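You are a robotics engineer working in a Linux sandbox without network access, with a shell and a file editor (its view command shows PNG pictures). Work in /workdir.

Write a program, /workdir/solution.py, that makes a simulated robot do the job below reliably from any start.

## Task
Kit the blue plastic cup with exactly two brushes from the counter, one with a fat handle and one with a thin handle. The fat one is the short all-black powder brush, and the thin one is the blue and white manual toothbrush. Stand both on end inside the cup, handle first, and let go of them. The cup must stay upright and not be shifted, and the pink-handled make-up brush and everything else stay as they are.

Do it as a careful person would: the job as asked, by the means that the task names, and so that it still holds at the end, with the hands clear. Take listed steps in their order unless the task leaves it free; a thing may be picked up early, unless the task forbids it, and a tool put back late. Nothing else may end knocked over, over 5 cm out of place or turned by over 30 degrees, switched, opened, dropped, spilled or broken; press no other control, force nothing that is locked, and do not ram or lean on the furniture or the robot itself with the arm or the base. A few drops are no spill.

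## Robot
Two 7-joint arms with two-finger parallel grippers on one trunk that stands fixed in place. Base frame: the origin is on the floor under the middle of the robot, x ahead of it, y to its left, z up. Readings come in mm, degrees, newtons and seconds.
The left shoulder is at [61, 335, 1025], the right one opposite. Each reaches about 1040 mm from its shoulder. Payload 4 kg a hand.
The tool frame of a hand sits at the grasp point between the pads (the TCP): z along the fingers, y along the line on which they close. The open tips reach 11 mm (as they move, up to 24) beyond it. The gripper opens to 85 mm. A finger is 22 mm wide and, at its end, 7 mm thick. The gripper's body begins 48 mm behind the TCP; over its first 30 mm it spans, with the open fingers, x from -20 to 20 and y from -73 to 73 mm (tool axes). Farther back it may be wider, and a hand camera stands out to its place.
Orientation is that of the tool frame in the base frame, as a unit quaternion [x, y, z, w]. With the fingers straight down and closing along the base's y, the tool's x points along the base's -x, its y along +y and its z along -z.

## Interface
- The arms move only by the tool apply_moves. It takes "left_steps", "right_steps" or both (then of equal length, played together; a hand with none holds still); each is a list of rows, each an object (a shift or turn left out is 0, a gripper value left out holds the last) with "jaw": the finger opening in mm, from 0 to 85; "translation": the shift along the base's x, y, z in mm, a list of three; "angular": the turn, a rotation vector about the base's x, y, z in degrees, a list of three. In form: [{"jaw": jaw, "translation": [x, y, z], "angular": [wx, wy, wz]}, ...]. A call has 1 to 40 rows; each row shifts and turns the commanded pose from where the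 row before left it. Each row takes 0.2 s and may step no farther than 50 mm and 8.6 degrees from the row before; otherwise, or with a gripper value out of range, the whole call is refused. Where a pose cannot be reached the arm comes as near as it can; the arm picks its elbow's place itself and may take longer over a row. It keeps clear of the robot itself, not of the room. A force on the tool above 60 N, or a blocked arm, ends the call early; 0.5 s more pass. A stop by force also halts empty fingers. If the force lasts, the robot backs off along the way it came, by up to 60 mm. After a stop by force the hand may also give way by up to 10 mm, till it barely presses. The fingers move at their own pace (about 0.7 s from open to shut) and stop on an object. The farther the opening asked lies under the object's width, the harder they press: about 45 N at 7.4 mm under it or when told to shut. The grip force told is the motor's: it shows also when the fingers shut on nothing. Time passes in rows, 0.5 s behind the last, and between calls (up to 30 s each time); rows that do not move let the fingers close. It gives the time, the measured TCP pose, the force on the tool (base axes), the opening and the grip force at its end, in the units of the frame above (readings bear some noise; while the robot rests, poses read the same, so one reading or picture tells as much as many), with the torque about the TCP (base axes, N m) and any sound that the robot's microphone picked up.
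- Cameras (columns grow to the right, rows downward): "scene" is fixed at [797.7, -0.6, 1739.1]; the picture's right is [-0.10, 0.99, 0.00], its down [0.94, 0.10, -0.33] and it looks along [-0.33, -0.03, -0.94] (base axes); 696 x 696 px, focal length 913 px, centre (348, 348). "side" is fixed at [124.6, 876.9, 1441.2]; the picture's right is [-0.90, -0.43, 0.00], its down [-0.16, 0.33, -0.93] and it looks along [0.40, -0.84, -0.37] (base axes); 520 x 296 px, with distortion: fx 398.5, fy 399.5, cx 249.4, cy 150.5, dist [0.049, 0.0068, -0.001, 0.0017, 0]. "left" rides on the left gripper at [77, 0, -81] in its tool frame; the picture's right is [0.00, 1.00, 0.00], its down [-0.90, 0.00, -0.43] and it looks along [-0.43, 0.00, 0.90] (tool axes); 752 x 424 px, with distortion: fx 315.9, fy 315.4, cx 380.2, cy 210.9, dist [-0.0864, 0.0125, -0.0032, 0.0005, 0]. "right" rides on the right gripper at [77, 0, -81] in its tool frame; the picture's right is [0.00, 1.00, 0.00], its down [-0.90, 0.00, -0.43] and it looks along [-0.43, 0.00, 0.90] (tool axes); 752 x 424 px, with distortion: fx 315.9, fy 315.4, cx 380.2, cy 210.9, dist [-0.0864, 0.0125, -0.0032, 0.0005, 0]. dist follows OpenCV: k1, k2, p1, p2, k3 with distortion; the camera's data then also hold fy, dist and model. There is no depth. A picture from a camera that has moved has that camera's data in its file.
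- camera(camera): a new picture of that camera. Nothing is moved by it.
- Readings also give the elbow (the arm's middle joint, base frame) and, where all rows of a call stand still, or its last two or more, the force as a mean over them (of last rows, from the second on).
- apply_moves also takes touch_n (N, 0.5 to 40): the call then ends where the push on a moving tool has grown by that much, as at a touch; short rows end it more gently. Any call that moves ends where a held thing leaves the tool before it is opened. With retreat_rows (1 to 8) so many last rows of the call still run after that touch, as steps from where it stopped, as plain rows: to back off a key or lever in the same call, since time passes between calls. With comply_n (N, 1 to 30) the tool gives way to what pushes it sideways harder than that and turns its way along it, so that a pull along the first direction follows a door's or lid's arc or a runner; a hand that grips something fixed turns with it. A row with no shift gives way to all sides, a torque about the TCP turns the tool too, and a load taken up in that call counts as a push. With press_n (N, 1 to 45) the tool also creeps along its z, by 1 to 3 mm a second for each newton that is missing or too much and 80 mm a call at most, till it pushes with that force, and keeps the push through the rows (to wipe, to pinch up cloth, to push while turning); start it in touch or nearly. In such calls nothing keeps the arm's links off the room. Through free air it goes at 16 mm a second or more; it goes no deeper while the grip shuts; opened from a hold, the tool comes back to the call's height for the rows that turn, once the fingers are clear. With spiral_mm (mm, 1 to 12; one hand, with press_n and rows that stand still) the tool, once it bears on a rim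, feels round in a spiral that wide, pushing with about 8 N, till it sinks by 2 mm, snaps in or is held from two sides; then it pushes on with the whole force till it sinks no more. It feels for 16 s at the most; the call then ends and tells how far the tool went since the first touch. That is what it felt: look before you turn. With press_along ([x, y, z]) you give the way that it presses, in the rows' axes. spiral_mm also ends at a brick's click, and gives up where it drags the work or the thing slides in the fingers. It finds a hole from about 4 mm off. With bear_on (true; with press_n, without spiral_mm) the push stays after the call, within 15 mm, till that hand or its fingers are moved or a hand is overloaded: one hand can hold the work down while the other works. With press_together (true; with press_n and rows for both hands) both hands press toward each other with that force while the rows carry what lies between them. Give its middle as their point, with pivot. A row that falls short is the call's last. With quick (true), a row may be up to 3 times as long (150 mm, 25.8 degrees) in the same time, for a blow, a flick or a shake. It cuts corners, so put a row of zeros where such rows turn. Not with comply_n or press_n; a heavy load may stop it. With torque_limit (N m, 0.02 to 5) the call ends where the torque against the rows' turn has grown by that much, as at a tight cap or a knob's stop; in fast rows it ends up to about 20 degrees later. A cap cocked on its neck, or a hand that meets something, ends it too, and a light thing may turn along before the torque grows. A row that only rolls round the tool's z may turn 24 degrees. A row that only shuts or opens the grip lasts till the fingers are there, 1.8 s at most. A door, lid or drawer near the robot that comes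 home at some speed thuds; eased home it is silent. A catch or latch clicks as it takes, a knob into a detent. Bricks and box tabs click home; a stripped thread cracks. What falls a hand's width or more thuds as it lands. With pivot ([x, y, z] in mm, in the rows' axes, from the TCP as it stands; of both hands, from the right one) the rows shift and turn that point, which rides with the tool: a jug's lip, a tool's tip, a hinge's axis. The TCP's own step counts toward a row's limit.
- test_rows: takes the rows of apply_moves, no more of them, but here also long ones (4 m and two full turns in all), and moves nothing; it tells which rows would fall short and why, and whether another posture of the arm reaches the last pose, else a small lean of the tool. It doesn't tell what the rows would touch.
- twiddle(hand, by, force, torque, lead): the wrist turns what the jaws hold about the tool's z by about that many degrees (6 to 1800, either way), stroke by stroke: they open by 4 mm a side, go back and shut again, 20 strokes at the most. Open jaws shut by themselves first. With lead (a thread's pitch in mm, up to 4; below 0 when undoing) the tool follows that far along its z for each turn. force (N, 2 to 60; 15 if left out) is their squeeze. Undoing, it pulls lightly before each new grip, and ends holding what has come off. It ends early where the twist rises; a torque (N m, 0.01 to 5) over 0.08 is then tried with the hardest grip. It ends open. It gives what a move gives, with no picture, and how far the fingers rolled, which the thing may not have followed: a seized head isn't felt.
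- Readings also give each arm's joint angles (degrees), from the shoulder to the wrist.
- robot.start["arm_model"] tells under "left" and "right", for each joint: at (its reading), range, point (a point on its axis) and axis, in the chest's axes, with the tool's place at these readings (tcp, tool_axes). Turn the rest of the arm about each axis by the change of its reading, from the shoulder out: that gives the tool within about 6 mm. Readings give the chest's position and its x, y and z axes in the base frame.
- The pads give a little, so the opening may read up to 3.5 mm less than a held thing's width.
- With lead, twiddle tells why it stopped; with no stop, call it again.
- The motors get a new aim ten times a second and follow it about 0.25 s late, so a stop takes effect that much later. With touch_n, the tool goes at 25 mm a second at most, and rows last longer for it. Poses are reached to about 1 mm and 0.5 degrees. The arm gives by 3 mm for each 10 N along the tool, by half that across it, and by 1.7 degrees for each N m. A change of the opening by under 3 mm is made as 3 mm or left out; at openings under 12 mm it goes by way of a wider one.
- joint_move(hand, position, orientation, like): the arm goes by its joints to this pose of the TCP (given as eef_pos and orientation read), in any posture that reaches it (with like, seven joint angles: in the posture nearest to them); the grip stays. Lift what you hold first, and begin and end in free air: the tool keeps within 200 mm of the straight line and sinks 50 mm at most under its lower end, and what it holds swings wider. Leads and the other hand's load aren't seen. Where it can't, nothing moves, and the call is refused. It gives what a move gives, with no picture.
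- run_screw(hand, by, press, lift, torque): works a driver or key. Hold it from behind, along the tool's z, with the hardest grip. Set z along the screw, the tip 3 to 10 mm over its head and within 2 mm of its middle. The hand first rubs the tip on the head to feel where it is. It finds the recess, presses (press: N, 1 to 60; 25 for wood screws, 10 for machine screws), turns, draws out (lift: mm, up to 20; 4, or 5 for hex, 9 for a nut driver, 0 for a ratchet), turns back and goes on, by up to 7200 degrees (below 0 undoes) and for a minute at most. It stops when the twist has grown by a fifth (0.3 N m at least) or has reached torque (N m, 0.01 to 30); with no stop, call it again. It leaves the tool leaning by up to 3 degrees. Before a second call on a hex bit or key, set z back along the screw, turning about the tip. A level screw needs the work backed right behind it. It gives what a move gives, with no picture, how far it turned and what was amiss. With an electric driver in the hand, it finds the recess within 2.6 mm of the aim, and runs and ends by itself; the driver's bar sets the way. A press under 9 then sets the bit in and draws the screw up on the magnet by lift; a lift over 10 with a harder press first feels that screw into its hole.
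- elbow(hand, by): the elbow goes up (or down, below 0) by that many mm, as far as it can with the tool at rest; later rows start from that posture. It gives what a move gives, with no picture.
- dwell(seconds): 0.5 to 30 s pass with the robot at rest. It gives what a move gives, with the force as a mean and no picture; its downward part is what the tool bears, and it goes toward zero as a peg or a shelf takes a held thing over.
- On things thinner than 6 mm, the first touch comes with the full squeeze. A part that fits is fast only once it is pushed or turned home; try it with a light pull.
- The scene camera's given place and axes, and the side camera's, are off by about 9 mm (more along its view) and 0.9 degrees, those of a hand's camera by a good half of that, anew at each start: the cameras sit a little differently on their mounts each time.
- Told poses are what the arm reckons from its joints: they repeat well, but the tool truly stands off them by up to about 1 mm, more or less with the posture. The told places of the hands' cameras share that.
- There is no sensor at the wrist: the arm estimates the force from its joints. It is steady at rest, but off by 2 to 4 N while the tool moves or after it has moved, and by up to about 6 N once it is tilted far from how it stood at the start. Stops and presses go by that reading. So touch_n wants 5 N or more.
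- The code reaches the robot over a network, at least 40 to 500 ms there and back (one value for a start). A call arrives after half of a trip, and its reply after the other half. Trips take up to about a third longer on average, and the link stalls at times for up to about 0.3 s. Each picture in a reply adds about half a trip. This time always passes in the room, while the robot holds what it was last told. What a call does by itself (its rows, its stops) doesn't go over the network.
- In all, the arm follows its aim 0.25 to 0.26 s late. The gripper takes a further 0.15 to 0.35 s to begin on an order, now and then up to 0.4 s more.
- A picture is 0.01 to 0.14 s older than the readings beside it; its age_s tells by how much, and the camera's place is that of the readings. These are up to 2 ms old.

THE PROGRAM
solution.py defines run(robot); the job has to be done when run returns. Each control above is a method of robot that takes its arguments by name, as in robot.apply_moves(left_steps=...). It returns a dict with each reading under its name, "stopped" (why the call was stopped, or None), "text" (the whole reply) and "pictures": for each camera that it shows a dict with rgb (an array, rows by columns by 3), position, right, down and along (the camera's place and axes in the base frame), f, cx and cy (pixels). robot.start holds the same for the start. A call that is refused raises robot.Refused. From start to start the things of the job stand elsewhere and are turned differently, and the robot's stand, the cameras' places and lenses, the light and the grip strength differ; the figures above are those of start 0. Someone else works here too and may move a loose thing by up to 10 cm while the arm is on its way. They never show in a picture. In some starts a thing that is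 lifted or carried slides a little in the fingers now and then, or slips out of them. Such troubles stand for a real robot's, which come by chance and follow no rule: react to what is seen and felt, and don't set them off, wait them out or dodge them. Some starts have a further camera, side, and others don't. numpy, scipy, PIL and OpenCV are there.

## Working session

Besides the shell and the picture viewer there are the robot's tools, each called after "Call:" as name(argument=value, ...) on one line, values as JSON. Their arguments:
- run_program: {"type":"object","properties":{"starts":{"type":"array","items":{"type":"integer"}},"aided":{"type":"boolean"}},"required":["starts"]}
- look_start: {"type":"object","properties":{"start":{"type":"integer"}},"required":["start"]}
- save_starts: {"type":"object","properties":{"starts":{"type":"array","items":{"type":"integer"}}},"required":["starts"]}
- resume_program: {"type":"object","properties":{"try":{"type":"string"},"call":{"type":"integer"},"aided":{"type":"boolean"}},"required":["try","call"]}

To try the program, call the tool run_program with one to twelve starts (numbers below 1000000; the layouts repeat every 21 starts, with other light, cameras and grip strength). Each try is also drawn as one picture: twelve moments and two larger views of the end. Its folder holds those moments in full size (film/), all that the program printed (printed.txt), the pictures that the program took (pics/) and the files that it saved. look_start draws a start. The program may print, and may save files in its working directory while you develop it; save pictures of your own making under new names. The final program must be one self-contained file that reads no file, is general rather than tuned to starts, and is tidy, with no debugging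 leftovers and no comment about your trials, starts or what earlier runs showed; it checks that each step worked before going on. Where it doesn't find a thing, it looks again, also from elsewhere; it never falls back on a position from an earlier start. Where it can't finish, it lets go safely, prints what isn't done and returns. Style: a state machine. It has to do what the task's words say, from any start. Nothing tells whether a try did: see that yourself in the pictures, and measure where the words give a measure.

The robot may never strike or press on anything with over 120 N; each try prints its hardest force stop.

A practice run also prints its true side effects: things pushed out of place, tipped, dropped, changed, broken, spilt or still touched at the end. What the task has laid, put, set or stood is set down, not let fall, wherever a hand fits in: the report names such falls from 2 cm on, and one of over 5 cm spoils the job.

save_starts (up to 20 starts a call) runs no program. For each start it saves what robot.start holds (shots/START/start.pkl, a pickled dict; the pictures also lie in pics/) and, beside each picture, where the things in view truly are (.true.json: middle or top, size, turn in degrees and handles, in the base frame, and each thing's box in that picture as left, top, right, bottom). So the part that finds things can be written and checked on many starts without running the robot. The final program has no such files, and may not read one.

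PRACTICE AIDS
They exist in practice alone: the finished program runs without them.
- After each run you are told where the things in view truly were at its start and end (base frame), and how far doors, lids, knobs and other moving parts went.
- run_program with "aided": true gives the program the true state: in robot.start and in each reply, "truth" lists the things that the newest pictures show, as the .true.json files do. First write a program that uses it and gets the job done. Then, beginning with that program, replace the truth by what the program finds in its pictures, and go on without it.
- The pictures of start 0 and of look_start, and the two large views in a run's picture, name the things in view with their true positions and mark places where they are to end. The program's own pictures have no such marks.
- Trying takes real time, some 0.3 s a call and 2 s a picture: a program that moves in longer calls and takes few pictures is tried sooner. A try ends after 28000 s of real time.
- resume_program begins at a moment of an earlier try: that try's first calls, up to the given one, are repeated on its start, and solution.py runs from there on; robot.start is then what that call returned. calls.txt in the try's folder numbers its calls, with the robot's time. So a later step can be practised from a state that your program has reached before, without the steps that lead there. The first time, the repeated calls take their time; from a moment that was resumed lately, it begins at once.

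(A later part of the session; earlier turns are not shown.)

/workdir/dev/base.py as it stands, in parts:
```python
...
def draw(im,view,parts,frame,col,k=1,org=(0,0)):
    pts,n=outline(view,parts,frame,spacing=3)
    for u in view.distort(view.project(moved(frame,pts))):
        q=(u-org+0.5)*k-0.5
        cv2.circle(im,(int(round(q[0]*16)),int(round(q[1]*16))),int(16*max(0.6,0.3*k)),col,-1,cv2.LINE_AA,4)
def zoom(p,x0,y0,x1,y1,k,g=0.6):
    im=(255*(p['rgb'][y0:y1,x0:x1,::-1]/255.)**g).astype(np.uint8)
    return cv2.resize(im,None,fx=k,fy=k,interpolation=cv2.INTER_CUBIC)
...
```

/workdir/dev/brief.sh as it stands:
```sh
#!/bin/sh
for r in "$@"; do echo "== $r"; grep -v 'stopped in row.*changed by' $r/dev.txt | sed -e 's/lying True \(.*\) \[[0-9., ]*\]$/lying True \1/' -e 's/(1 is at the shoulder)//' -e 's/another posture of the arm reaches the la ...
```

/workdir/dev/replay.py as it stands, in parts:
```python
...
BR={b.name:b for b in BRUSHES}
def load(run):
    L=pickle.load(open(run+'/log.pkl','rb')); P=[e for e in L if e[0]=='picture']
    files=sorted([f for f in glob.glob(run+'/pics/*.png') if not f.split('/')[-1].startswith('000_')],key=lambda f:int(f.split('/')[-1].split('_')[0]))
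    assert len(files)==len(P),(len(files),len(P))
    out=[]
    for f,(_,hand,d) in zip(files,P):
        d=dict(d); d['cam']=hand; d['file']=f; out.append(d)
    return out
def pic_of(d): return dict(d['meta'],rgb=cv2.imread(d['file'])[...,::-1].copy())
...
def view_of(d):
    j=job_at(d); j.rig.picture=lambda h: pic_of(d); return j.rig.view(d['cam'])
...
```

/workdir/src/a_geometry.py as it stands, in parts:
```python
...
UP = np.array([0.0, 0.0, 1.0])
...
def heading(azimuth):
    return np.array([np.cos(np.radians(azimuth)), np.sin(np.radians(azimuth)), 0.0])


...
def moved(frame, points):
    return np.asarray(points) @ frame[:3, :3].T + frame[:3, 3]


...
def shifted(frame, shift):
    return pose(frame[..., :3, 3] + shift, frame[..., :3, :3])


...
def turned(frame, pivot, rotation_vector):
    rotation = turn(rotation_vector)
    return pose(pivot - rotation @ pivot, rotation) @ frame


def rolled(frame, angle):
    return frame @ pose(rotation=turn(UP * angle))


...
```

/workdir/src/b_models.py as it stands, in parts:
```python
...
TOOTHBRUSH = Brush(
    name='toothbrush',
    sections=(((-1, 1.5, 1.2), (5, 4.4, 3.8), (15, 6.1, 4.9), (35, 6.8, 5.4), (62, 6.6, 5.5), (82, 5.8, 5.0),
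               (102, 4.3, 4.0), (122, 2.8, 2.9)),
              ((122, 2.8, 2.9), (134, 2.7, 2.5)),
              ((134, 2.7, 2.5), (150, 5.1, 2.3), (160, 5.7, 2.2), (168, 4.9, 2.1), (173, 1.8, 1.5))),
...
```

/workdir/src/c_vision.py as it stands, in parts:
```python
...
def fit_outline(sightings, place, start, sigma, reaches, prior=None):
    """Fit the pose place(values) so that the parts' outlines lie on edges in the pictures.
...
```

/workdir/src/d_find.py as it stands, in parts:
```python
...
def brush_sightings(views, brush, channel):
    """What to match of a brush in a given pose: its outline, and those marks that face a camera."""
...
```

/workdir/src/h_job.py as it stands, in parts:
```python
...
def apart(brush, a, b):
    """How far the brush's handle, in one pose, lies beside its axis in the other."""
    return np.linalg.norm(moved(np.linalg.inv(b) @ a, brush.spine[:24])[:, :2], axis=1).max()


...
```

Call:
run_program(starts=[208,209,210,211,212,213,214,215,216,217,218,219], aided=true)

```text
start 208: the program ran to its end; ended at 255 s after 106 calls; force stops 0; side effects: none; picture: runs/021_start208/film.png
truly, at the start (base frame, mm): toothbrush middle [747.0, 93.0, 866.0], turned -11.0 degrees; beaker top [852.0, -211.0, 864.0], turned 2.0 degrees; powder brush middle [714.0, -120.0, 872.0], turned -91.0 degrees; makeup brush middle [725.0, -28.0, 876.0], turned 0.0 degrees
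truly, at the end (base frame, mm): toothbrush middle [836.0, -215.0, 942.0], turned -69.0 degrees; beaker top [853.0, -211.0, 864.0], turned 2.0 degrees; powder brush middle [861.0, -213.0, 925.0], turned 115.0 degrees; yellow sponge middle [950.0, -479.0, 873.0]; rinsing jug middle [1047.0, -629.0, 925.0], turned -145.0 degrees; lid middle [1050.0, -470.0, 908.0], turned -90.0 degrees; plastic cup middle [853.0, -211.0, 910.0], turned 2.0 degrees; clay mask jar middle [1050.0, -470.0, 885.0], turned -90.0 degrees
truly, parts that move: top vanity drawer slides from 0 (shut) to 575 (open) mm: 0 at the start, 0 to 0 on the way, 0 at the end; toothbrush button slides from 0 (shut) to 2 (open) mm: -0 at the start, -0 to -0 on the way, -0 at the end; dryer switch slides from 0 (shut) to 16 (open) mm: -0 at the start, -0 to -0 on the way, -0 at the end
The powder brush stands in the cup.
The toothbrush stands in the cup.

start 209: the program ran to its end; ended at 200 s after 101 calls; force stops 0; side effects: none; picture: runs/021_start209/film.png
truly, at the start (base frame, mm): toothbrush middle [747.0, 93.0, 866.0], turned -11.0 degrees; beaker top [852.0, 87.0, 864.0], turned 5.0 degrees; powder brush middle [714.0, -120.0, 872.0], turned -91.0 degrees
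truly, at the end (base frame, mm): toothbrush middle [875.0, 93.0, 939.0], turned -72.0 degrees; beaker top [852.0, 87.0, 864.0], turned 5.0 degrees; powder brush middle [860.0, 76.0, 927.0], turned 45.0 degrees; yellow sponge middle [950.0, -479.0, 873.0]; rinsing jug middle [1047.0, -629.0, 925.0], turned -145.0 degrees; lid middle [1050.0, -470.0, 908.0], turned -90.0 degrees; clay mask jar middle [1050.0, -470.0, 885.0], turned -90.0 degrees
truly, parts that move: top vanity drawer slides from 0 (shut) to 575 (open) mm: 0 at the start, 0 to 0 on the way, 0 at the end; second vanity drawer slides from 0 (shut) to 575 (open) mm: 0 at the start, 0 to 0 on the way, 0 at the end; dryer switch slides from 0 (shut) to 16 (open) mm: -0 at the start, -0 to -0 on the way, -0 at the end; third vanity drawer slides from 0 (shut) to 575 (open) mm: 0 at the start, 0 to 0 on the way, 0 at the end
The powder brush stands in the cup.
The toothbrush stands in the cup.

start 210: the program ran to its end; ended at 211 s after 110 calls; force stops 0; side effects: none; picture: runs/021_start210/film.png
truly, at the start (base frame, mm): toothbrush middle [697.0, 43.0, 866.0], turned -11.0 degrees; beaker top [762.0, -9.0, 864.0], turned 93.0 degrees; powder brush middle [664.0, -170.0, 872.0], turned -91.0 degrees; makeup brush middle [675.0, -78.0, 876.0], turned 0.0 degrees
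truly, at the end (base frame, mm): toothbrush middle [764.0, 15.0, 940.0], turned -7.0 degrees; beaker top [762.0, -9.0, 864.0], turned 93.0 degrees; powder brush middle [769.0, -9.0, 925.0], turned 126.0 degrees; yellow sponge middle [900.0, -530.0, 873.0]; lid middle [1000.0, -520.0, 908.0], turned -90.0 degrees; rinsing jug middle [997.0, -679.0, 925.0], turned -145.0 degrees; clay mask jar middle [1000.0, -520.0, 885.0], turned -90.0 degrees; hairbrush middle [916.0, -300.0, 880.0], turned -82.0 degrees
truly, parts that move: top vanity drawer slides from 0 (shut) to 575 (open) mm: 0 at the start, 0 to 0 on the way, 0 at the end; second vanity drawer slides from 0 (shut) to 575 (open) mm: 0 at the start, 0 to 0 on the way, 0 at the end; dryer switch slides from 0 (shut) to 16 (open) mm: -0 at the start, -0 to -0 on the way, -0 at the end
The powder brush stands in the cup.
The toothbrush stands in the cup.

start 211: the program ran to its end; ended at 207 s after 100 calls; force stops 0; side effects: none; picture: runs/021_start211/film.png
truly, at the start (base frame, mm): toothbrush middle [697.0, 143.0, 866.0], turned -11.0 degrees; beaker top [790.0, 205.0, 864.0], turned 92.0 degrees; powder brush middle [664.0, -70.0, 872.0], turned -91.0 degrees; makeup brush middle [675.0, 22.0, 876.0], turned 0.0 degrees
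truly, at the end (base frame, mm): toothbrush middle [806.0, 223.0, 941.0], turned -13.0 degrees; beaker top [790.0, 205.0, 864.0], turned 92.0 degrees; powder brush middle [798.0, 198.0, 926.0], turned 59.0 degrees; yellow sponge middle [900.0, -430.0, 873.0]; rinsing jug middle [997.0, -579.0, 925.0], turned -145.0 degrees; lid middle [1000.0, -420.0, 908.0], turned -90.0 degrees; clay mask jar middle [1000.0, -420.0, 885.0], turned -90.0 degrees; plastic cup middle [790.0, 205.0, 910.0], turned 92.0 degrees
truly, parts that move: top vanity drawer slides from 0 (shut) to 575 (open) mm: 0 at the start, 0 to 0 on the way, 0 at the end; dryer switch slides from 0 (shut) to 16 (open) mm: -0 at the start, -0 to -0 on the way, -0 at the end
The powder brush stands in the cup.
The toothbrush stands in the cup.

start 212: the program ran to its end; ended at 551 s after 334 calls; force stops 0; side effects: none; picture: runs/021_start212/film.png
truly, at the start (base frame, mm): toothbrush middle [747.0, 93.0, 866.0], turned -11.0 degrees; beaker top [758.0, 250.0, 864.0], turned 151.0 degrees; powder brush middle [714.0, -120.0, 872.0], turned -91.0 degrees; makeup brush middle [725.0, -28.0, 876.0], turned 0.0 degrees; plastic cup middle [758.0, 250.0, 910.0], turned 151.0 degrees
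truly, at the end (base frame, mm): toothbrush middle [824.0, 100.0, 868.0], turned -149.0 degrees; beaker top [758.0, 250.0, 864.0], turned 151.0 degrees; powder brush middle [764.0, 246.0, 925.0], turned 56.0 degrees; yellow sponge middle [950.0, -480.0, 873.0]; plastic cup middle [758.0, 250.0, 910.0], turned 151.0 degrees; rinsing jug middle [1047.0, -629.0, 925.0], turned -145.0 degrees; lid middle [1050.0, -470.0, 908.0], turned -90.0 degrees; clay mask jar middle [1050.0, -470.0, 885.0], turned -90.0 degrees
truly, parts that move: top vanity drawer slides from 0 (shut) to 575 (open) mm: 0 at the start, 0 to 0 on the way, 0 at the end; second vanity drawer slides from 0 (shut) to 575 (open) mm: 0 at the start, 0 to 0 on the way, 0 at the end; dryer switch slides from 0 (shut) to 16 (open) mm: -0 at the start, -0 to -0 on the way, -0 at the end; third vanity drawer slides from 0 (shut) to 575 (open) mm: 0 at the start, 0 to 0 on the way, 0 at the end
The powder brush stands in the cup.
Not done with the toothbrush: too many tries in APPROACH.

start 213: the program ran to its end; ended at 201 s after 106 calls; force stops 0; side effects: none; picture: runs/021_start213/film.png
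truly, at the start (base frame, mm): toothbrush middle [747.0, 93.0, 866.0], turned -11.0 degrees; beaker top [681.0, 44.0, 864.0], turned -178.0 degrees; powder brush middle [714.0, -120.0, 872.0], turned -91.0 degrees; plastic cup middle [681.0, 44.0, 910.0], turned -178.0 degrees; makeup brush middle [725.0, -28.0, 876.0], turned 0.0 degrees
truly, at the end (base frame, mm): toothbrush middle [681.0, 24.0, 940.0], turned -93.0 degrees; beaker top [681.0, 44.0, 864.0], turned -178.0 degrees; powder brush middle [691.0, 50.0, 926.0], turned 128.0 degrees; yellow sponge middle [950.0, -480.0, 873.0]; rinsing jug middle [1047.0, -629.0, 925.0], turned -145.0 degrees; lid middle [1050.0, -470.0, 908.0], turned -90.0 degrees; clay mask jar middle [1050.0, -470.0, 885.0], turned -90.0 degrees
truly, parts that move: top vanity drawer slides from 0 (shut) to 575 (open) mm: 0 at the start, 0 to 0 on the way, 0 at the end; second vanity drawer slides from 0 (shut) to 575 (open) mm: 0 at the start, 0 to 0 on the way, 0 at the end; dryer switch slides from 0 (shut) to 16 (open) mm: -0 at the start, -0 to -0 on the way, -0 at the end
The powder brush stands in the cup.
The toothbrush stands in the cup.

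start 214: the program ran to its end; ended at 191 s after 100 calls; force stops 0; side effects: none; picture: runs/021_start214/film.png
truly, at the start (base frame, mm): toothbrush middle [747.0, 93.0, 866.0], turned -11.0 degrees; beaker top [661.0, 63.0, 864.0], turned -67.0 degrees; powder brush middle [714.0, -120.0, 872.0], turned -91.0 degrees; plastic cup middle [661.0, 63.0, 910.0], turned -67.0 degrees
truly, at the end (base frame, mm): toothbrush middle [661.0, 45.0, 940.0], turned -83.0 degrees; beaker top [661.0, 64.0, 864.0], turned -67.0 degrees; powder brush middle [669.0, 70.0, 926.0], turned 139.0 degrees; yellow sponge middle [950.0, -480.0, 873.0]; rinsing jug middle [1047.0, -629.0, 925.0], turned -145.0 degrees; lid middle [1050.0, -470.0, 908.0], turned -90.0 degrees; clay mask jar middle [1050.0, -470.0, 885.0], turned -90.0 degrees
truly, parts that move: top vanity drawer slides from 0 (shut) to 575 (open) mm: 0 at the start, 0 to 0 on the way, 0 at the end; second vanity drawer slides from 0 (shut) to 575 (open) mm: 0 at the start, 0 to 0 on the way, 0 at the end; dryer switch slides from 0 (shut) to 16 (open) mm: -0 at the start, -0 to -0 on the way, -0 at the end
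The powder brush stands in the cup.
The toothbrush stands in the cup.

start 215: the program ran to its end; ended at 271 s after 130 calls; force stops 0; side effects: none; picture: runs/021_start215/film.png
truly, at the start (base frame, mm): toothbrush middle [747.0, 93.0, 866.0], turned -11.0 degrees; beaker top [800.0, -208.0, 864.0], turned 23.0 degrees; powder brush middle [714.0, -120.0, 872.0], turned -91.0 degrees
truly, at the end (base frame, mm): toothbrush middle [813.0, -187.0, 939.0], turned -36.0 degrees; beaker top [800.0, -208.0, 864.0], turned 24.0 degrees; powder brush middle [807.0, -211.0, 925.0], turned 116.0 degrees; yellow sponge middle [950.0, -480.0, 873.0]; rinsing jug middle [1047.0, -629.0, 925.0], turned -145.0 degrees; plastic cup middle [800.0, -208.0, 910.0], turned 24.0 degrees; lid middle [1050.0, -470.0, 908.0], turned -90.0 degrees; clay mask jar middle [1050.0, -470.0, 885.0], turned -90.0 degrees
truly, parts that move: top vanity drawer slides from 0 (shut) to 575 (open) mm: 0 at the start, 0 to 0 on the way, 0 at the end; dryer switch slides from 0 (shut) to 16 (open) mm: -0 at the start, -0 to -0 on the way, -0 at the end; toothbrush button slides from 0 (shut) to 2 (open) mm: -0 at the start, -0 to -0 on the way, -0 at the end
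The powder brush stands in the cup.
The toothbrush stands in the cup.

start 216: the program ran to its end; ended at 195 s after 104 calls; force stops 0; side effects: none; picture: runs/021_start216/film.png
truly, at the start (base frame, mm): toothbrush middle [747.0, 93.0, 866.0], turned -11.0 degrees; beaker top [856.0, -104.0, 864.0], turned 15.0 degrees; powder brush middle [714.0, -120.0, 872.0], turned -91.0 degrees
truly, at the end (base frame, mm): toothbrush middle [873.0, -116.0, 939.0], turned -68.0 degrees; beaker top [856.0, -104.0, 864.0], turned 15.0 degrees; powder brush middle [867.0, -99.0, 927.0], turned 97.0 degrees; yellow sponge middle [950.0, -480.0, 873.0]; rinsing jug middle [1047.0, -629.0, 925.0], turned -145.0 degrees; lid middle [1050.0, -470.0, 908.0], turned -90.0 degrees; clay mask jar middle [1050.0, -470.0, 885.0], turned -90.0 degrees
truly, parts that move: top vanity drawer slides from 0 (shut) to 575 (open) mm: 0 at the start, 0 to 0 on the way, 0 at the end; second vanity drawer slides from 0 (shut) to 575 (open) mm: 0 at the start, 0 to 0 on the way, 0 at the end; dryer switch slides from 0 (shut) to 16 (open) mm: -0 at the start, -0 to -0 on the way, -0 at the end; toothbrush button slides from 0 (shut) to 2 (open) mm: -0 at the start, -0 to -0 on the way, -0 at the end
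The powder brush stands in the cup.
The toothbrush stands in the cup.

start 217: the program ran to its end; ended at 248 s after 104 calls; force stops 0; side effects: none; picture: runs/021_start217/film.png
truly, at the start (base frame, mm): toothbrush middle [697.0, 143.0, 866.0], turned -11.0 degrees; beaker top [779.0, 145.0, 864.0], turned 146.0 degrees; powder brush middle [664.0, -70.0, 872.0], turned -91.0 degrees; plastic cup middle [779.0, 145.0, 910.0], turned 146.0 degrees; makeup brush middle [675.0, 22.0, 876.0], turned 0.0 degrees
truly, at the end (base frame, mm): toothbrush middle [785.0, 176.0, 949.0], turned -1.0 degrees; beaker top [779.0, 145.0, 864.0], turned 146.0 degrees; powder brush middle [784.0, 141.0, 926.0], turned 48.0 degrees; yellow sponge middle [900.0, -430.0, 873.0]; rinsing jug middle [997.0, -579.0, 925.0], turned -145.0 degrees; lid middle [1000.0, -420.0, 908.0], turned -90.0 degrees; clay mask jar middle [1000.0, -420.0, 885.0], turned -90.0 degrees
truly, parts that move: top vanity drawer slides from 0 (shut) to 575 (open) mm: 0 at the start, 0 to 0 on the way, 0 at the end; second vanity drawer slides from 0 (shut) to 575 (open) mm: 0 at the start, 0 to 0 on the way, 0 at the end; dryer switch slides from 0 (shut) to 16 (open) mm: -0 at the start, -0 to -0 on the way, -0 at the end; third vanity drawer slides from 0 (shut) to 575 (open) mm: 0 at the start, 0 to 0 on the way, 0 at the end
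The powder brush stands in the cup.
The toothbrush stands in the cup.

start 218: the program ran to its end; ended at 222 s after 105 calls; force stops 0; side effects: none; picture: runs/021_start218/film.png
truly, at the start (base frame, mm): toothbrush middle [697.0, 93.0, 866.0], turned -11.0 degrees; beaker top [610.0, 62.0, 864.0], turned -118.0 degrees; powder brush middle [664.0, -120.0, 872.0], turned -91.0 degrees; plastic cup middle [610.0, 62.0, 910.0], turned -118.0 degrees; makeup brush middle [675.0, -28.0, 876.0], turned 0.0 degrees
truly, at the end (base frame, mm): toothbrush middle [609.0, 86.0, 940.0], turned -3.0 degrees; beaker top [610.0, 62.0, 864.0], turned -118.0 degrees; powder brush middle [616.0, 64.0, 925.0], turned 136.0 degrees; yellow sponge middle [900.0, -480.0, 873.0]; rinsing jug middle [997.0, -629.0, 925.0], turned -145.0 degrees; lid middle [1000.0, -470.0, 908.0], turned -90.0 degrees; clay mask jar middle [1000.0, -470.0, 885.0], turned -90.0 degrees; hairbrush middle [916.0, -250.0, 880.0], turned -82.0 degrees
truly, parts that move: top vanity drawer slides from 0 (shut) to 575 (open) mm: 0 at the start, 0 to 0 on the way, 0 at the end; second vanity drawer slides from 0 (shut) to 575 (open) mm: 0 at the start, 0 to 0 on the way, 0 at the end; dryer switch slides from 0 (shut) to 16 (open) mm: -0 at the start, -0 to -0 on the way, -0 at the end
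The powder brush stands in the cup.
The toothbrush stands in the cup.

start 219: the program ran to its end; ended at 256 s after 105 calls; force stops 0; side effects: none; picture: runs/021_start219/film.png
truly, at the start (base frame, mm): toothbrush middle [697.0, 93.0, 866.0], turned -11.0 degrees; beaker top [630.0, 56.0, 864.0], turned -82.0 degrees; powder brush middle [664.0, -120.0, 872.0], turned -91.0 degrees; plastic cup middle [630.0, 56.0, 910.0], turned -82.0 degrees; makeup brush middle [675.0, -28.0, 876.0], turned 0.0 degrees
truly, at the end (base frame, mm): toothbrush middle [611.0, 51.0, 941.0], turned 4.0 degrees; beaker top [630.0, 56.0, 864.0], turned -82.0 degrees; powder brush middle [635.0, 64.0, 926.0], turned 132.0 degrees; yellow sponge middle [900.0, -479.0, 873.0]; rinsing jug middle [997.0, -629.0, 925.0], turned -145.0 degrees; lid middle [1000.0, -470.0, 908.0], turned -90.0 degrees; clay mask jar middle [1000.0, -470.0, 885.0], turned -90.0 degrees; hairbrush middle [916.0, -250.0, 880.0], turned -82.0 degrees
truly, parts that move: top vanity drawer slides from 0 (shut) to 575 (open) mm: 0 at the start, 0 to 0 on the way, 0 at the end; second vanity drawer slides from 0 (shut) to 575 (open) mm: 0 at the start, 0 to 0 on the way, 0 at the end; dryer switch slides from 0 (shut) to 16 (open) mm: -0 at the start, -0 to -0 on the way, -0 at the end
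The powder brush stands in the cup.
The toothbrush stands in the cup.
```

```bash
cd /workdir; ls runs/021_start212/pics | wc -l; dev/brief.sh runs/021_start212 | grep -v '^ cup None' | cut -c1-170 | sed -n '22,75p'
```

```text
186
RELEASE powder brush t=90.0 pic#13
VERIFY powder brush t=94.7 pic#13
 standing powder brush True [-10.9 7.4 17.2 -9.8 2.5 -4.7] 0.72 n85 s61 / [ -6.6 4.7 17.5 -10. 1.3 4.4] 0.74 n85 s63 err [ 0.9 -0.4 1.3] tilt 19.4 true 20
SURVEY powder brush t=107.7 pic#16
 lying True [749.7 91. 866.1] 90.1 err [ 2.7 -2. 0.1] tilt 90.0 true 89
PLAN toothbrush t=114.9 pic#18
 ('left', False, 128, 76, 5) room 10.4
APPROACH toothbrush t=126.0 pic#18
 lying True [749.9 90.4 866.2] 90.6 err [ 2.9 -2.6 0.2] tilt 90.0 true 89
 lying True [823.5 100.4 866.2] 101.0 err [-1.5 -1.6 -1.8] tilt 90.0 true 88
PLAN toothbrush t=136.6 pic#20
 ('left', False, 95, 64, 22) room 19.7
APPROACH toothbrush t=136.6 pic#20
 lying True [823.2 101.5 866.2] 100.6 err [-1.8 -0.5 -1.8] tilt 90.0 true 88
 lying True [823.8 102.8 866.2] 100.4 err [-1.2 0.8 -1.8] tilt 90.0 true 88
TAKE toothbrush t=158.8 pic#22
 touch_down 859.7249717962223 [-0.5 -0.8 6. ] counter 859.7
 lies_at True [-0.2 0.5 -0.4] 0.63 n159 s100
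 gap 32.0 tcp [821.8 109.5 893.2] F [-1.2, -2.5, -0.1] off 
APPROACH toothbrush t=171.4 pic#23
 lying True [823.1 99.5 866.2] 119.9 err [-0.9 -0.5 -1.8] tilt 90.0 true 88
 lying True [825.2 97.9 866.2] 119.7 err [ 1.2 -2.1 -1.8] tilt 90.0 true 88
TAKE toothbrush t=182.6 pic#25
 touch_down 859.4867188919278 [-0.1 0.5 5.7] counter 859.7
 lies_at False [-0.3 2.1 -0.4] 0.36 n89 s32
 gap 32.5 tcp [820.4 103. 893.1] F [-0.1, -1.8, -0.1] off 
APPROACH toothbrush t=189.5 pic#26
 lying True [823.9 98.8 866.2] 119.6 err [-0.1 -1.2 -1.8] tilt 90.0 true 88
 lying True [825. 98.5 866.2] 119.6 err [ 1. -1.5 -1.8] tilt 90.0 true 88
TAKE toothbrush t=199.5 pic#28
 touch_down 859.6620983915099 [0.3 0.2 5.6] counter 859.7
 lies_at False [-0.1 1.2 -0.3] 0.31 n79 s25
 gap 31.7 tcp [820.6 103.3 893. ] F [0.0, -1.6, 0.1] off 
APPROACH toothbrush t=206.8 pic#29
 lying True [822.7 100.7 866.2] 119.7 err [-1.3 0.7 -1.8] tilt 90.0 true 88
 lying True [825.1 98.2 866.2] 119.6 err [ 1.1 -1.8 -1.8] tilt 90.0 true 88
TAKE toothbrush t=216.8 pic#31
 touch_down 859.7627988416534 [0.3 0.8 6.4] counter 859.7
 lies_at False [-0.5 1.8 -0.4] 0.35 n89 s32
 gap 31.7 tcp [820.7 103.6 893.8] F [-1.6, -1.4, -0.4] off 
APPROACH toothbrush t=223.6 pic#32
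 lying True [823. 100.5 866.2] 119.7 err [-1. 0.5 -1.8] tilt 90.0 true 88
 lying True [825. 98.4 866.2] 119.7 err [ 1. -1.6 -1.8] tilt 90.0 true 88
TAKE toothbrush t=233.2 pic#34
 touch_down 859.6820483057896 [-0.6 0.4 6. ] counter 859.7
 lies_at False [ 0. 1.6 -0.4] 0.33 n83 s28
 gap 32.0 tcp [819.7 103.3 893.4] F [-0.1, -2.3, 0.2] off 
APPROACH toothbrush t=240.1 pic#35
 lying True [823.5 99.7 866.2] 119.7 err [-0.5 -0.3 -1.8] tilt 90.0 true 88
 lying True [824.9 98.7 866.3] 119.6 err [ 0.9 -1.3 -1.7] tilt 90.0 true 88
TAKE toothbrush t=250.5 pic#37
 touch_down 859.6233669136449 [ 0.4 -0.4 6.2] counter 859.7
 lies_at False [-0.5 1.3 -0.3] 0.33 n83 s27
 gap 32.5 tcp [820.6 102.9 893.6] F [0.2, -1.4, 0.4] off 
```

```bash
cd /workdir && python3 - <<'E'
exec(open('/workdir/dev/replay.py').read())
L=pickle.load(open('runs/021_start212/log.pkl','rb'))
for n,k,r in L:
    if n=='apply_moves' and 160<r['t']<173: print(r['t'],list(k.values())[0][:1] if 'jaw' in str(k) else '',r['left_finger_gap'],r['left_grip_force'],r['left_eef_pos'],r['left_force'])
D=load('runs/021_start212'); o=[]
for i in(22,25):
    d=D[i]; im=zoom(pic_of(d),226,0,526,424,2,0.7); o.append(im.copy()); v=view_of(d)
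    draw(im,v,TOOTHBRUSH.parts,d['lying'],(0,255,0),2,(226,0)); o.append(im) if i==25 else None
    print(d['truth']['toothbrush'])
cv2.imwrite('view/m.png',np.hstack(o))
E
```

```text
162.3  32.5 0.0 [819.6, 109.4, 943.3] [0.8, -1.2, 1.1]
165.8  32.5 0.1 [821.0, 108.9, 885.7] [-1.2, -1.0, 0.6]
166.7  32.5 0.1 [820.4, 107.9, 893.4] [-0.9, -0.5, -0.8]
168.1  32.5 0.1 [821.1, 108.8, 887.6] [0.3, -2.3, -1.9]
169.6 [{'jaw': 0.0}] 0.0 22.1 [821.9, 109.5, 893.0] [-1.6, -1.0, 4.6]
171.4 [{'jaw': 32.0}] 32.0 0.1 [821.8, 109.5, 893.2] [-1.2, -2.5, -0.1]
{'name': 'toothbrush', 'centre': [825.0, 102.0, 868.0], 'size': [14.0, 18.0, 173.0], 'yaw': -170.0, 'tilt': 88, 'foot_top_z': [855.0, 881.0]}
{'name': 'toothbrush', 'centre': [824.0, 100.0, 868.0], 'size': [14.0, 18.0, 173.0], 'yaw': -149.0, 'tilt': 88, 'foot_top_z': [855.0, 881.0]}
```

View /workdir/view/m.png

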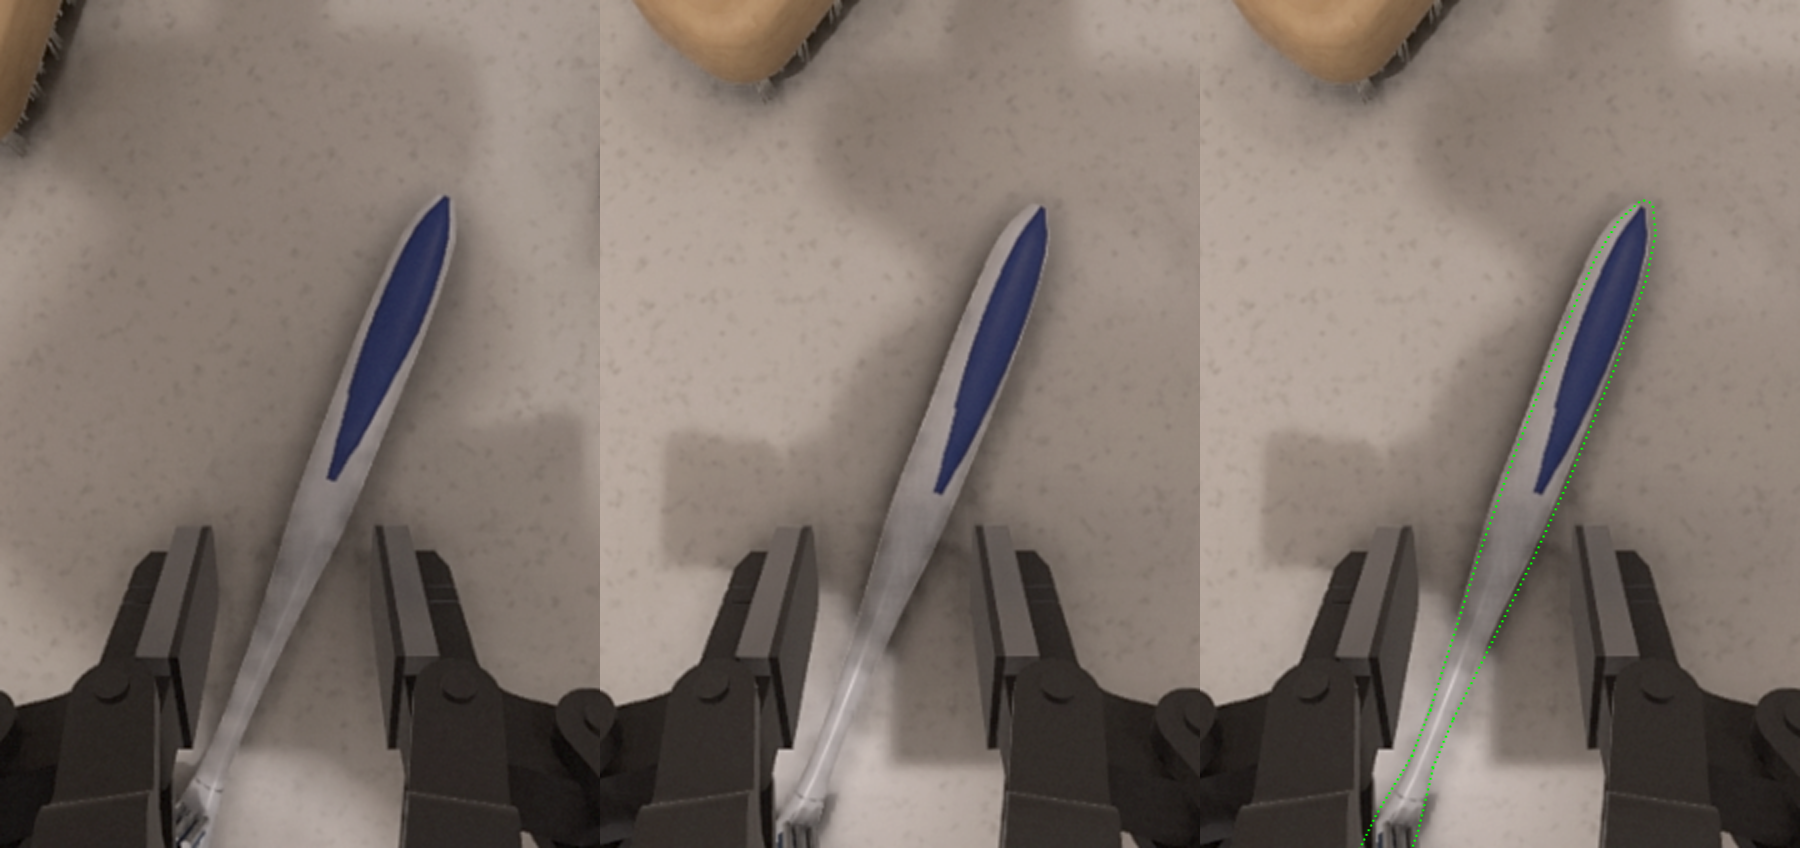

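```bash
cd /workdir && python3 - <<'E'
import pickle,glob,numpy as np
from scipy.spatial.transform import Rotation
L=pickle.load(open('runs/021_start212/log.pkl','rb'))
for n,k,r in L:
    if n=='apply_moves' and 169<r['t']<170: print(r['stopped'],'|',r['text'].replace('\n',' ')[:900])
rows=[]
for run in sorted(glob.glob('runs/019*')+glob.glob('runs/02*')):
    L=[e for e in pickle.load(open(run+'/log.pkl','rb')) if e[0]=='apply_moves']
    for (n0,k0,p),(n,k,r) in zip(L,L[1:]):
        h=list(k)[0].split('_')[0]
        if k[h+'_steps']==[{'jaw':0.0}]:
            z=Rotation.from_quat(r[h+'_orientation']).as_matrix()[:,2]
            rows.append((round(np.degrees(np.arcsin(-z[2]))),round(p[h+'_finger_gap']),r[h+'_finger_gap'],round(r[h+'_eef_pos'][2]-p[h+'_eef_pos'][2],1),round(r[h+'_force'][2]-p[h+'_force'][2],1),round(r[h+'_grip_force']),run[-3:]))
print(len(rows))
for x in sorted(rows):
    if x[0]>50 or abs(x[3])>1.5 or x[1] not in(26,27,28,37,38,39): print(x)
E
```

```text
None | t: 169.6 left_eef_pos: [821.9, 109.5, 893.0] left_orientation: [0.855, -0.467, 0.198, 0.106] left_force: [-1.6, -1.0, 4.6] left_mean force: [-1.02, -1.46, 2.0] left_moment: [0.36, -0.05, 0.13] left_finger_gap: 0.0 left_grip_force: 22.1 left_joint angles: [2.0, 68.3, -33.5, 28.8, 13.3, 67.4, 43.8] left_elbow: [450.0, 323.0, 1183.1] right_eef_pos: [710.4, -540.4, 1134.8] right_orientation: [0.913, -0.097, 0.395, 0.042] right_force: [0.6, -1.1, -1.2] right_mean force: [0.65, -1.1, -1.08] right_moment: [0.08, -0.11, 0.21] right_finger_gap: 85.3 right_grip_force: 0.1 right_joint angles: [-17.3, 21.3, 5.4, 81.7, -16.9, 31.7, 20.1] right_elbow: [205.0, -381.0, 1417.2] left joints allow a turn about the tool's z of: [140.0, -230.0] chest position: [0.1, 0.0, 1024.8] chest axes: [[1.0, 0.0, 0.0002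], [0.0, 1.0, 0.0], [-0.0002, 0.0, 1.0]]
96
(34, 34, 0.0, 5.2, 6.5, 12, '205')
(35, 34, 0.0, 5.7, 5.7, 12, '205')
(35, 34, 12.4, 1.5, 2.1, 22, '205')
(35, 38, 18.0, 2.2, 1.5, 30, '214')
(35, 38, 18.2, 2.2, 2.5, 39, '206')
(48, 30, 5.9, 0.4, 0.5, 23, '211')
(48, 30, 6.0, 0.2, 0.2, 25, '215')
(48, 30, 9.2, 0.3, -0.2, 30, '201')
(48, 31, 5.9, 1.1, 1.9, 37, '206')
(48, 31, 6.0, 0.7, 1.3, 23, '203')
(56, 27, 5.9, 0.4, 0.1, 40, '208')
(56, 27, 11.6, 0.0, -0.3, 35, '207')
(56, 28, 9.6, 0.7, 0.4, 35, '207')
(56, 29, 6.0, 0.6, 0.2, 23, '203')
(56, 29, 9.0, 0.2, -0.8, 38, '123')
(56, 30, 6.0, 0.6, 1.2, 24, '203')
(56, 31, 6.0, 1.5, 2.0, 34, '207')
(56, 31, 8.7, 0.8, 0.5, 35, '204')
(56, 31, 9.6, 0.8, 2.1, 38, '206')
(64, 27, 6.1, -0.1, 0.3, 43, '200')
(64, 30, 5.9, 0.4, 0.7, 37, '206')
(64, 31, 6.1, 1.4, 2.6, 33, '204')
(64, 31, 10.1, 0.2, 0.2, 34, '202')
(64, 32, 0.0, 5.4, 6.5, 22, '212')
(64, 40, 18.0, 0.1, 0.5, 45, '200')
(76, 31, 5.9, 0.2, -0.1, 28, '128')
(76, 31, 9.4, 0.2, 0.3, 22, '127')
(76, 36, 5.9, 0.0, 0.0, 28, '128')
(76, 44, 18.4, -0.2, -0.3, 22, '205')
(90, 41, 5.9, 0.2, 0.3, 32, '202')
```

```bash
cd /workdir && cat > dev/t32.py <<'E'
exec(open('/workdir/dev/replay.py').read())
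rng=np.random.default_rng(0)
def A(v,b,ly): return fit_outline(brush_sightings([v],b,b.lying_map),lambda x: shifted(ly,x),(0,0,0),(3,3,1),(10,6,5))
def mk(ch,reach):
    def f(v,b,ly):
        mid=moved(ly,UP*b.length/2)
        return fit_outline(brush_sightings([v],b,getattr(b,ch)),lambda x: shifted(turned(rolled(ly,x[4]),mid,UP*x[3]),x[:3]),np.zeros(5),(3,3,1,1,15),reach)
    return f
M={'old':A,'free':mk('lying_map',(10,6,5)),'free2':mk('lying_map',(10,8,6,5,5)),'raised':mk('raised_map',(10,8,6,5,5))}
R={k:{n:([],[]) for n in BR} for k in M}
for run in sys.argv[1:]:
    D=load(run); c=0
    for d in D:
        if d['state']!='TAKE' or c>5: continue
        c+=1; v=view_of(d); b=BR[d['brush']]; ly=d['lying']
        wrong=[shifted(ly,rng.uniform(12,60)*heading(rng.uniform(0,360))) for _ in range(8)]
        wrong=[w for w in wrong if apart(b,w,ly)>7]
        for k,f in M.items():
            r=f(v,b,ly); R[k][b.name][0].append(r.share if np.linalg.norm(r.values[:3])<5 else -r.share)
            for w in wrong: r=f(v,b,w); R[k][b.name][1].append(r.share if np.linalg.norm(r.values[:3])<5 else 0)
for k in M:
    for n in BR: print(k,n,'true',np.sort(R[k][n][0])[:9],np.median(R[k][n][0]).round(2),'wrong',np.sort(R[k][n][1])[-5:],len(R[k][n][1]))
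E
python3 dev/t32.py runs/021*
```

```text
old powder brush true [0.72 0.77 0.79 0.79 0.8  0.8  0.81 0.83 0.84] 0.8 wrong [0.15 0.17 0.21 0.21 0.24] 85
old toothbrush true [0.31 0.33 0.34 0.35 0.63 0.65 0.65 0.65 0.68] 0.66 wrong [0.08 0.09 0.11 0.11 0.12] 110
free powder brush true [0.75 0.79 0.79 0.81 0.82 0.82 0.82 0.85 0.86] 0.82 wrong [0.16 0.17 0.21 0.22 0.22] 85
free toothbrush true [0.63 0.65 0.65 0.65 0.65 0.66 0.66 0.66 0.67] 0.66 wrong [0.12 0.13 0.14 0.16 0.18] 110
free2 powder brush true [0.77 0.8  0.81 0.81 0.83 0.83 0.84 0.84 0.85] 0.84 wrong [0.16 0.17 0.21 0.22 0.23] 85
free2 toothbrush true [0.63 0.65 0.66 0.66 0.67 0.67 0.67 0.67 0.67] 0.67 wrong [0.12 0.13 0.14 0.14 0.21] 110
raised powder brush true [0.77 0.8  0.81 0.81 0.83 0.83 0.84 0.84 0.85] 0.84 wrong [0.16 0.17 0.21 0.22 0.23] 85
raised toothbrush true [0.63 0.65 0.66 0.67 0.68 0.68 0.68 0.7  0.7 ] 0.7 wrong [0.29 0.3  0.33 0.48 0.5 ] 110
```

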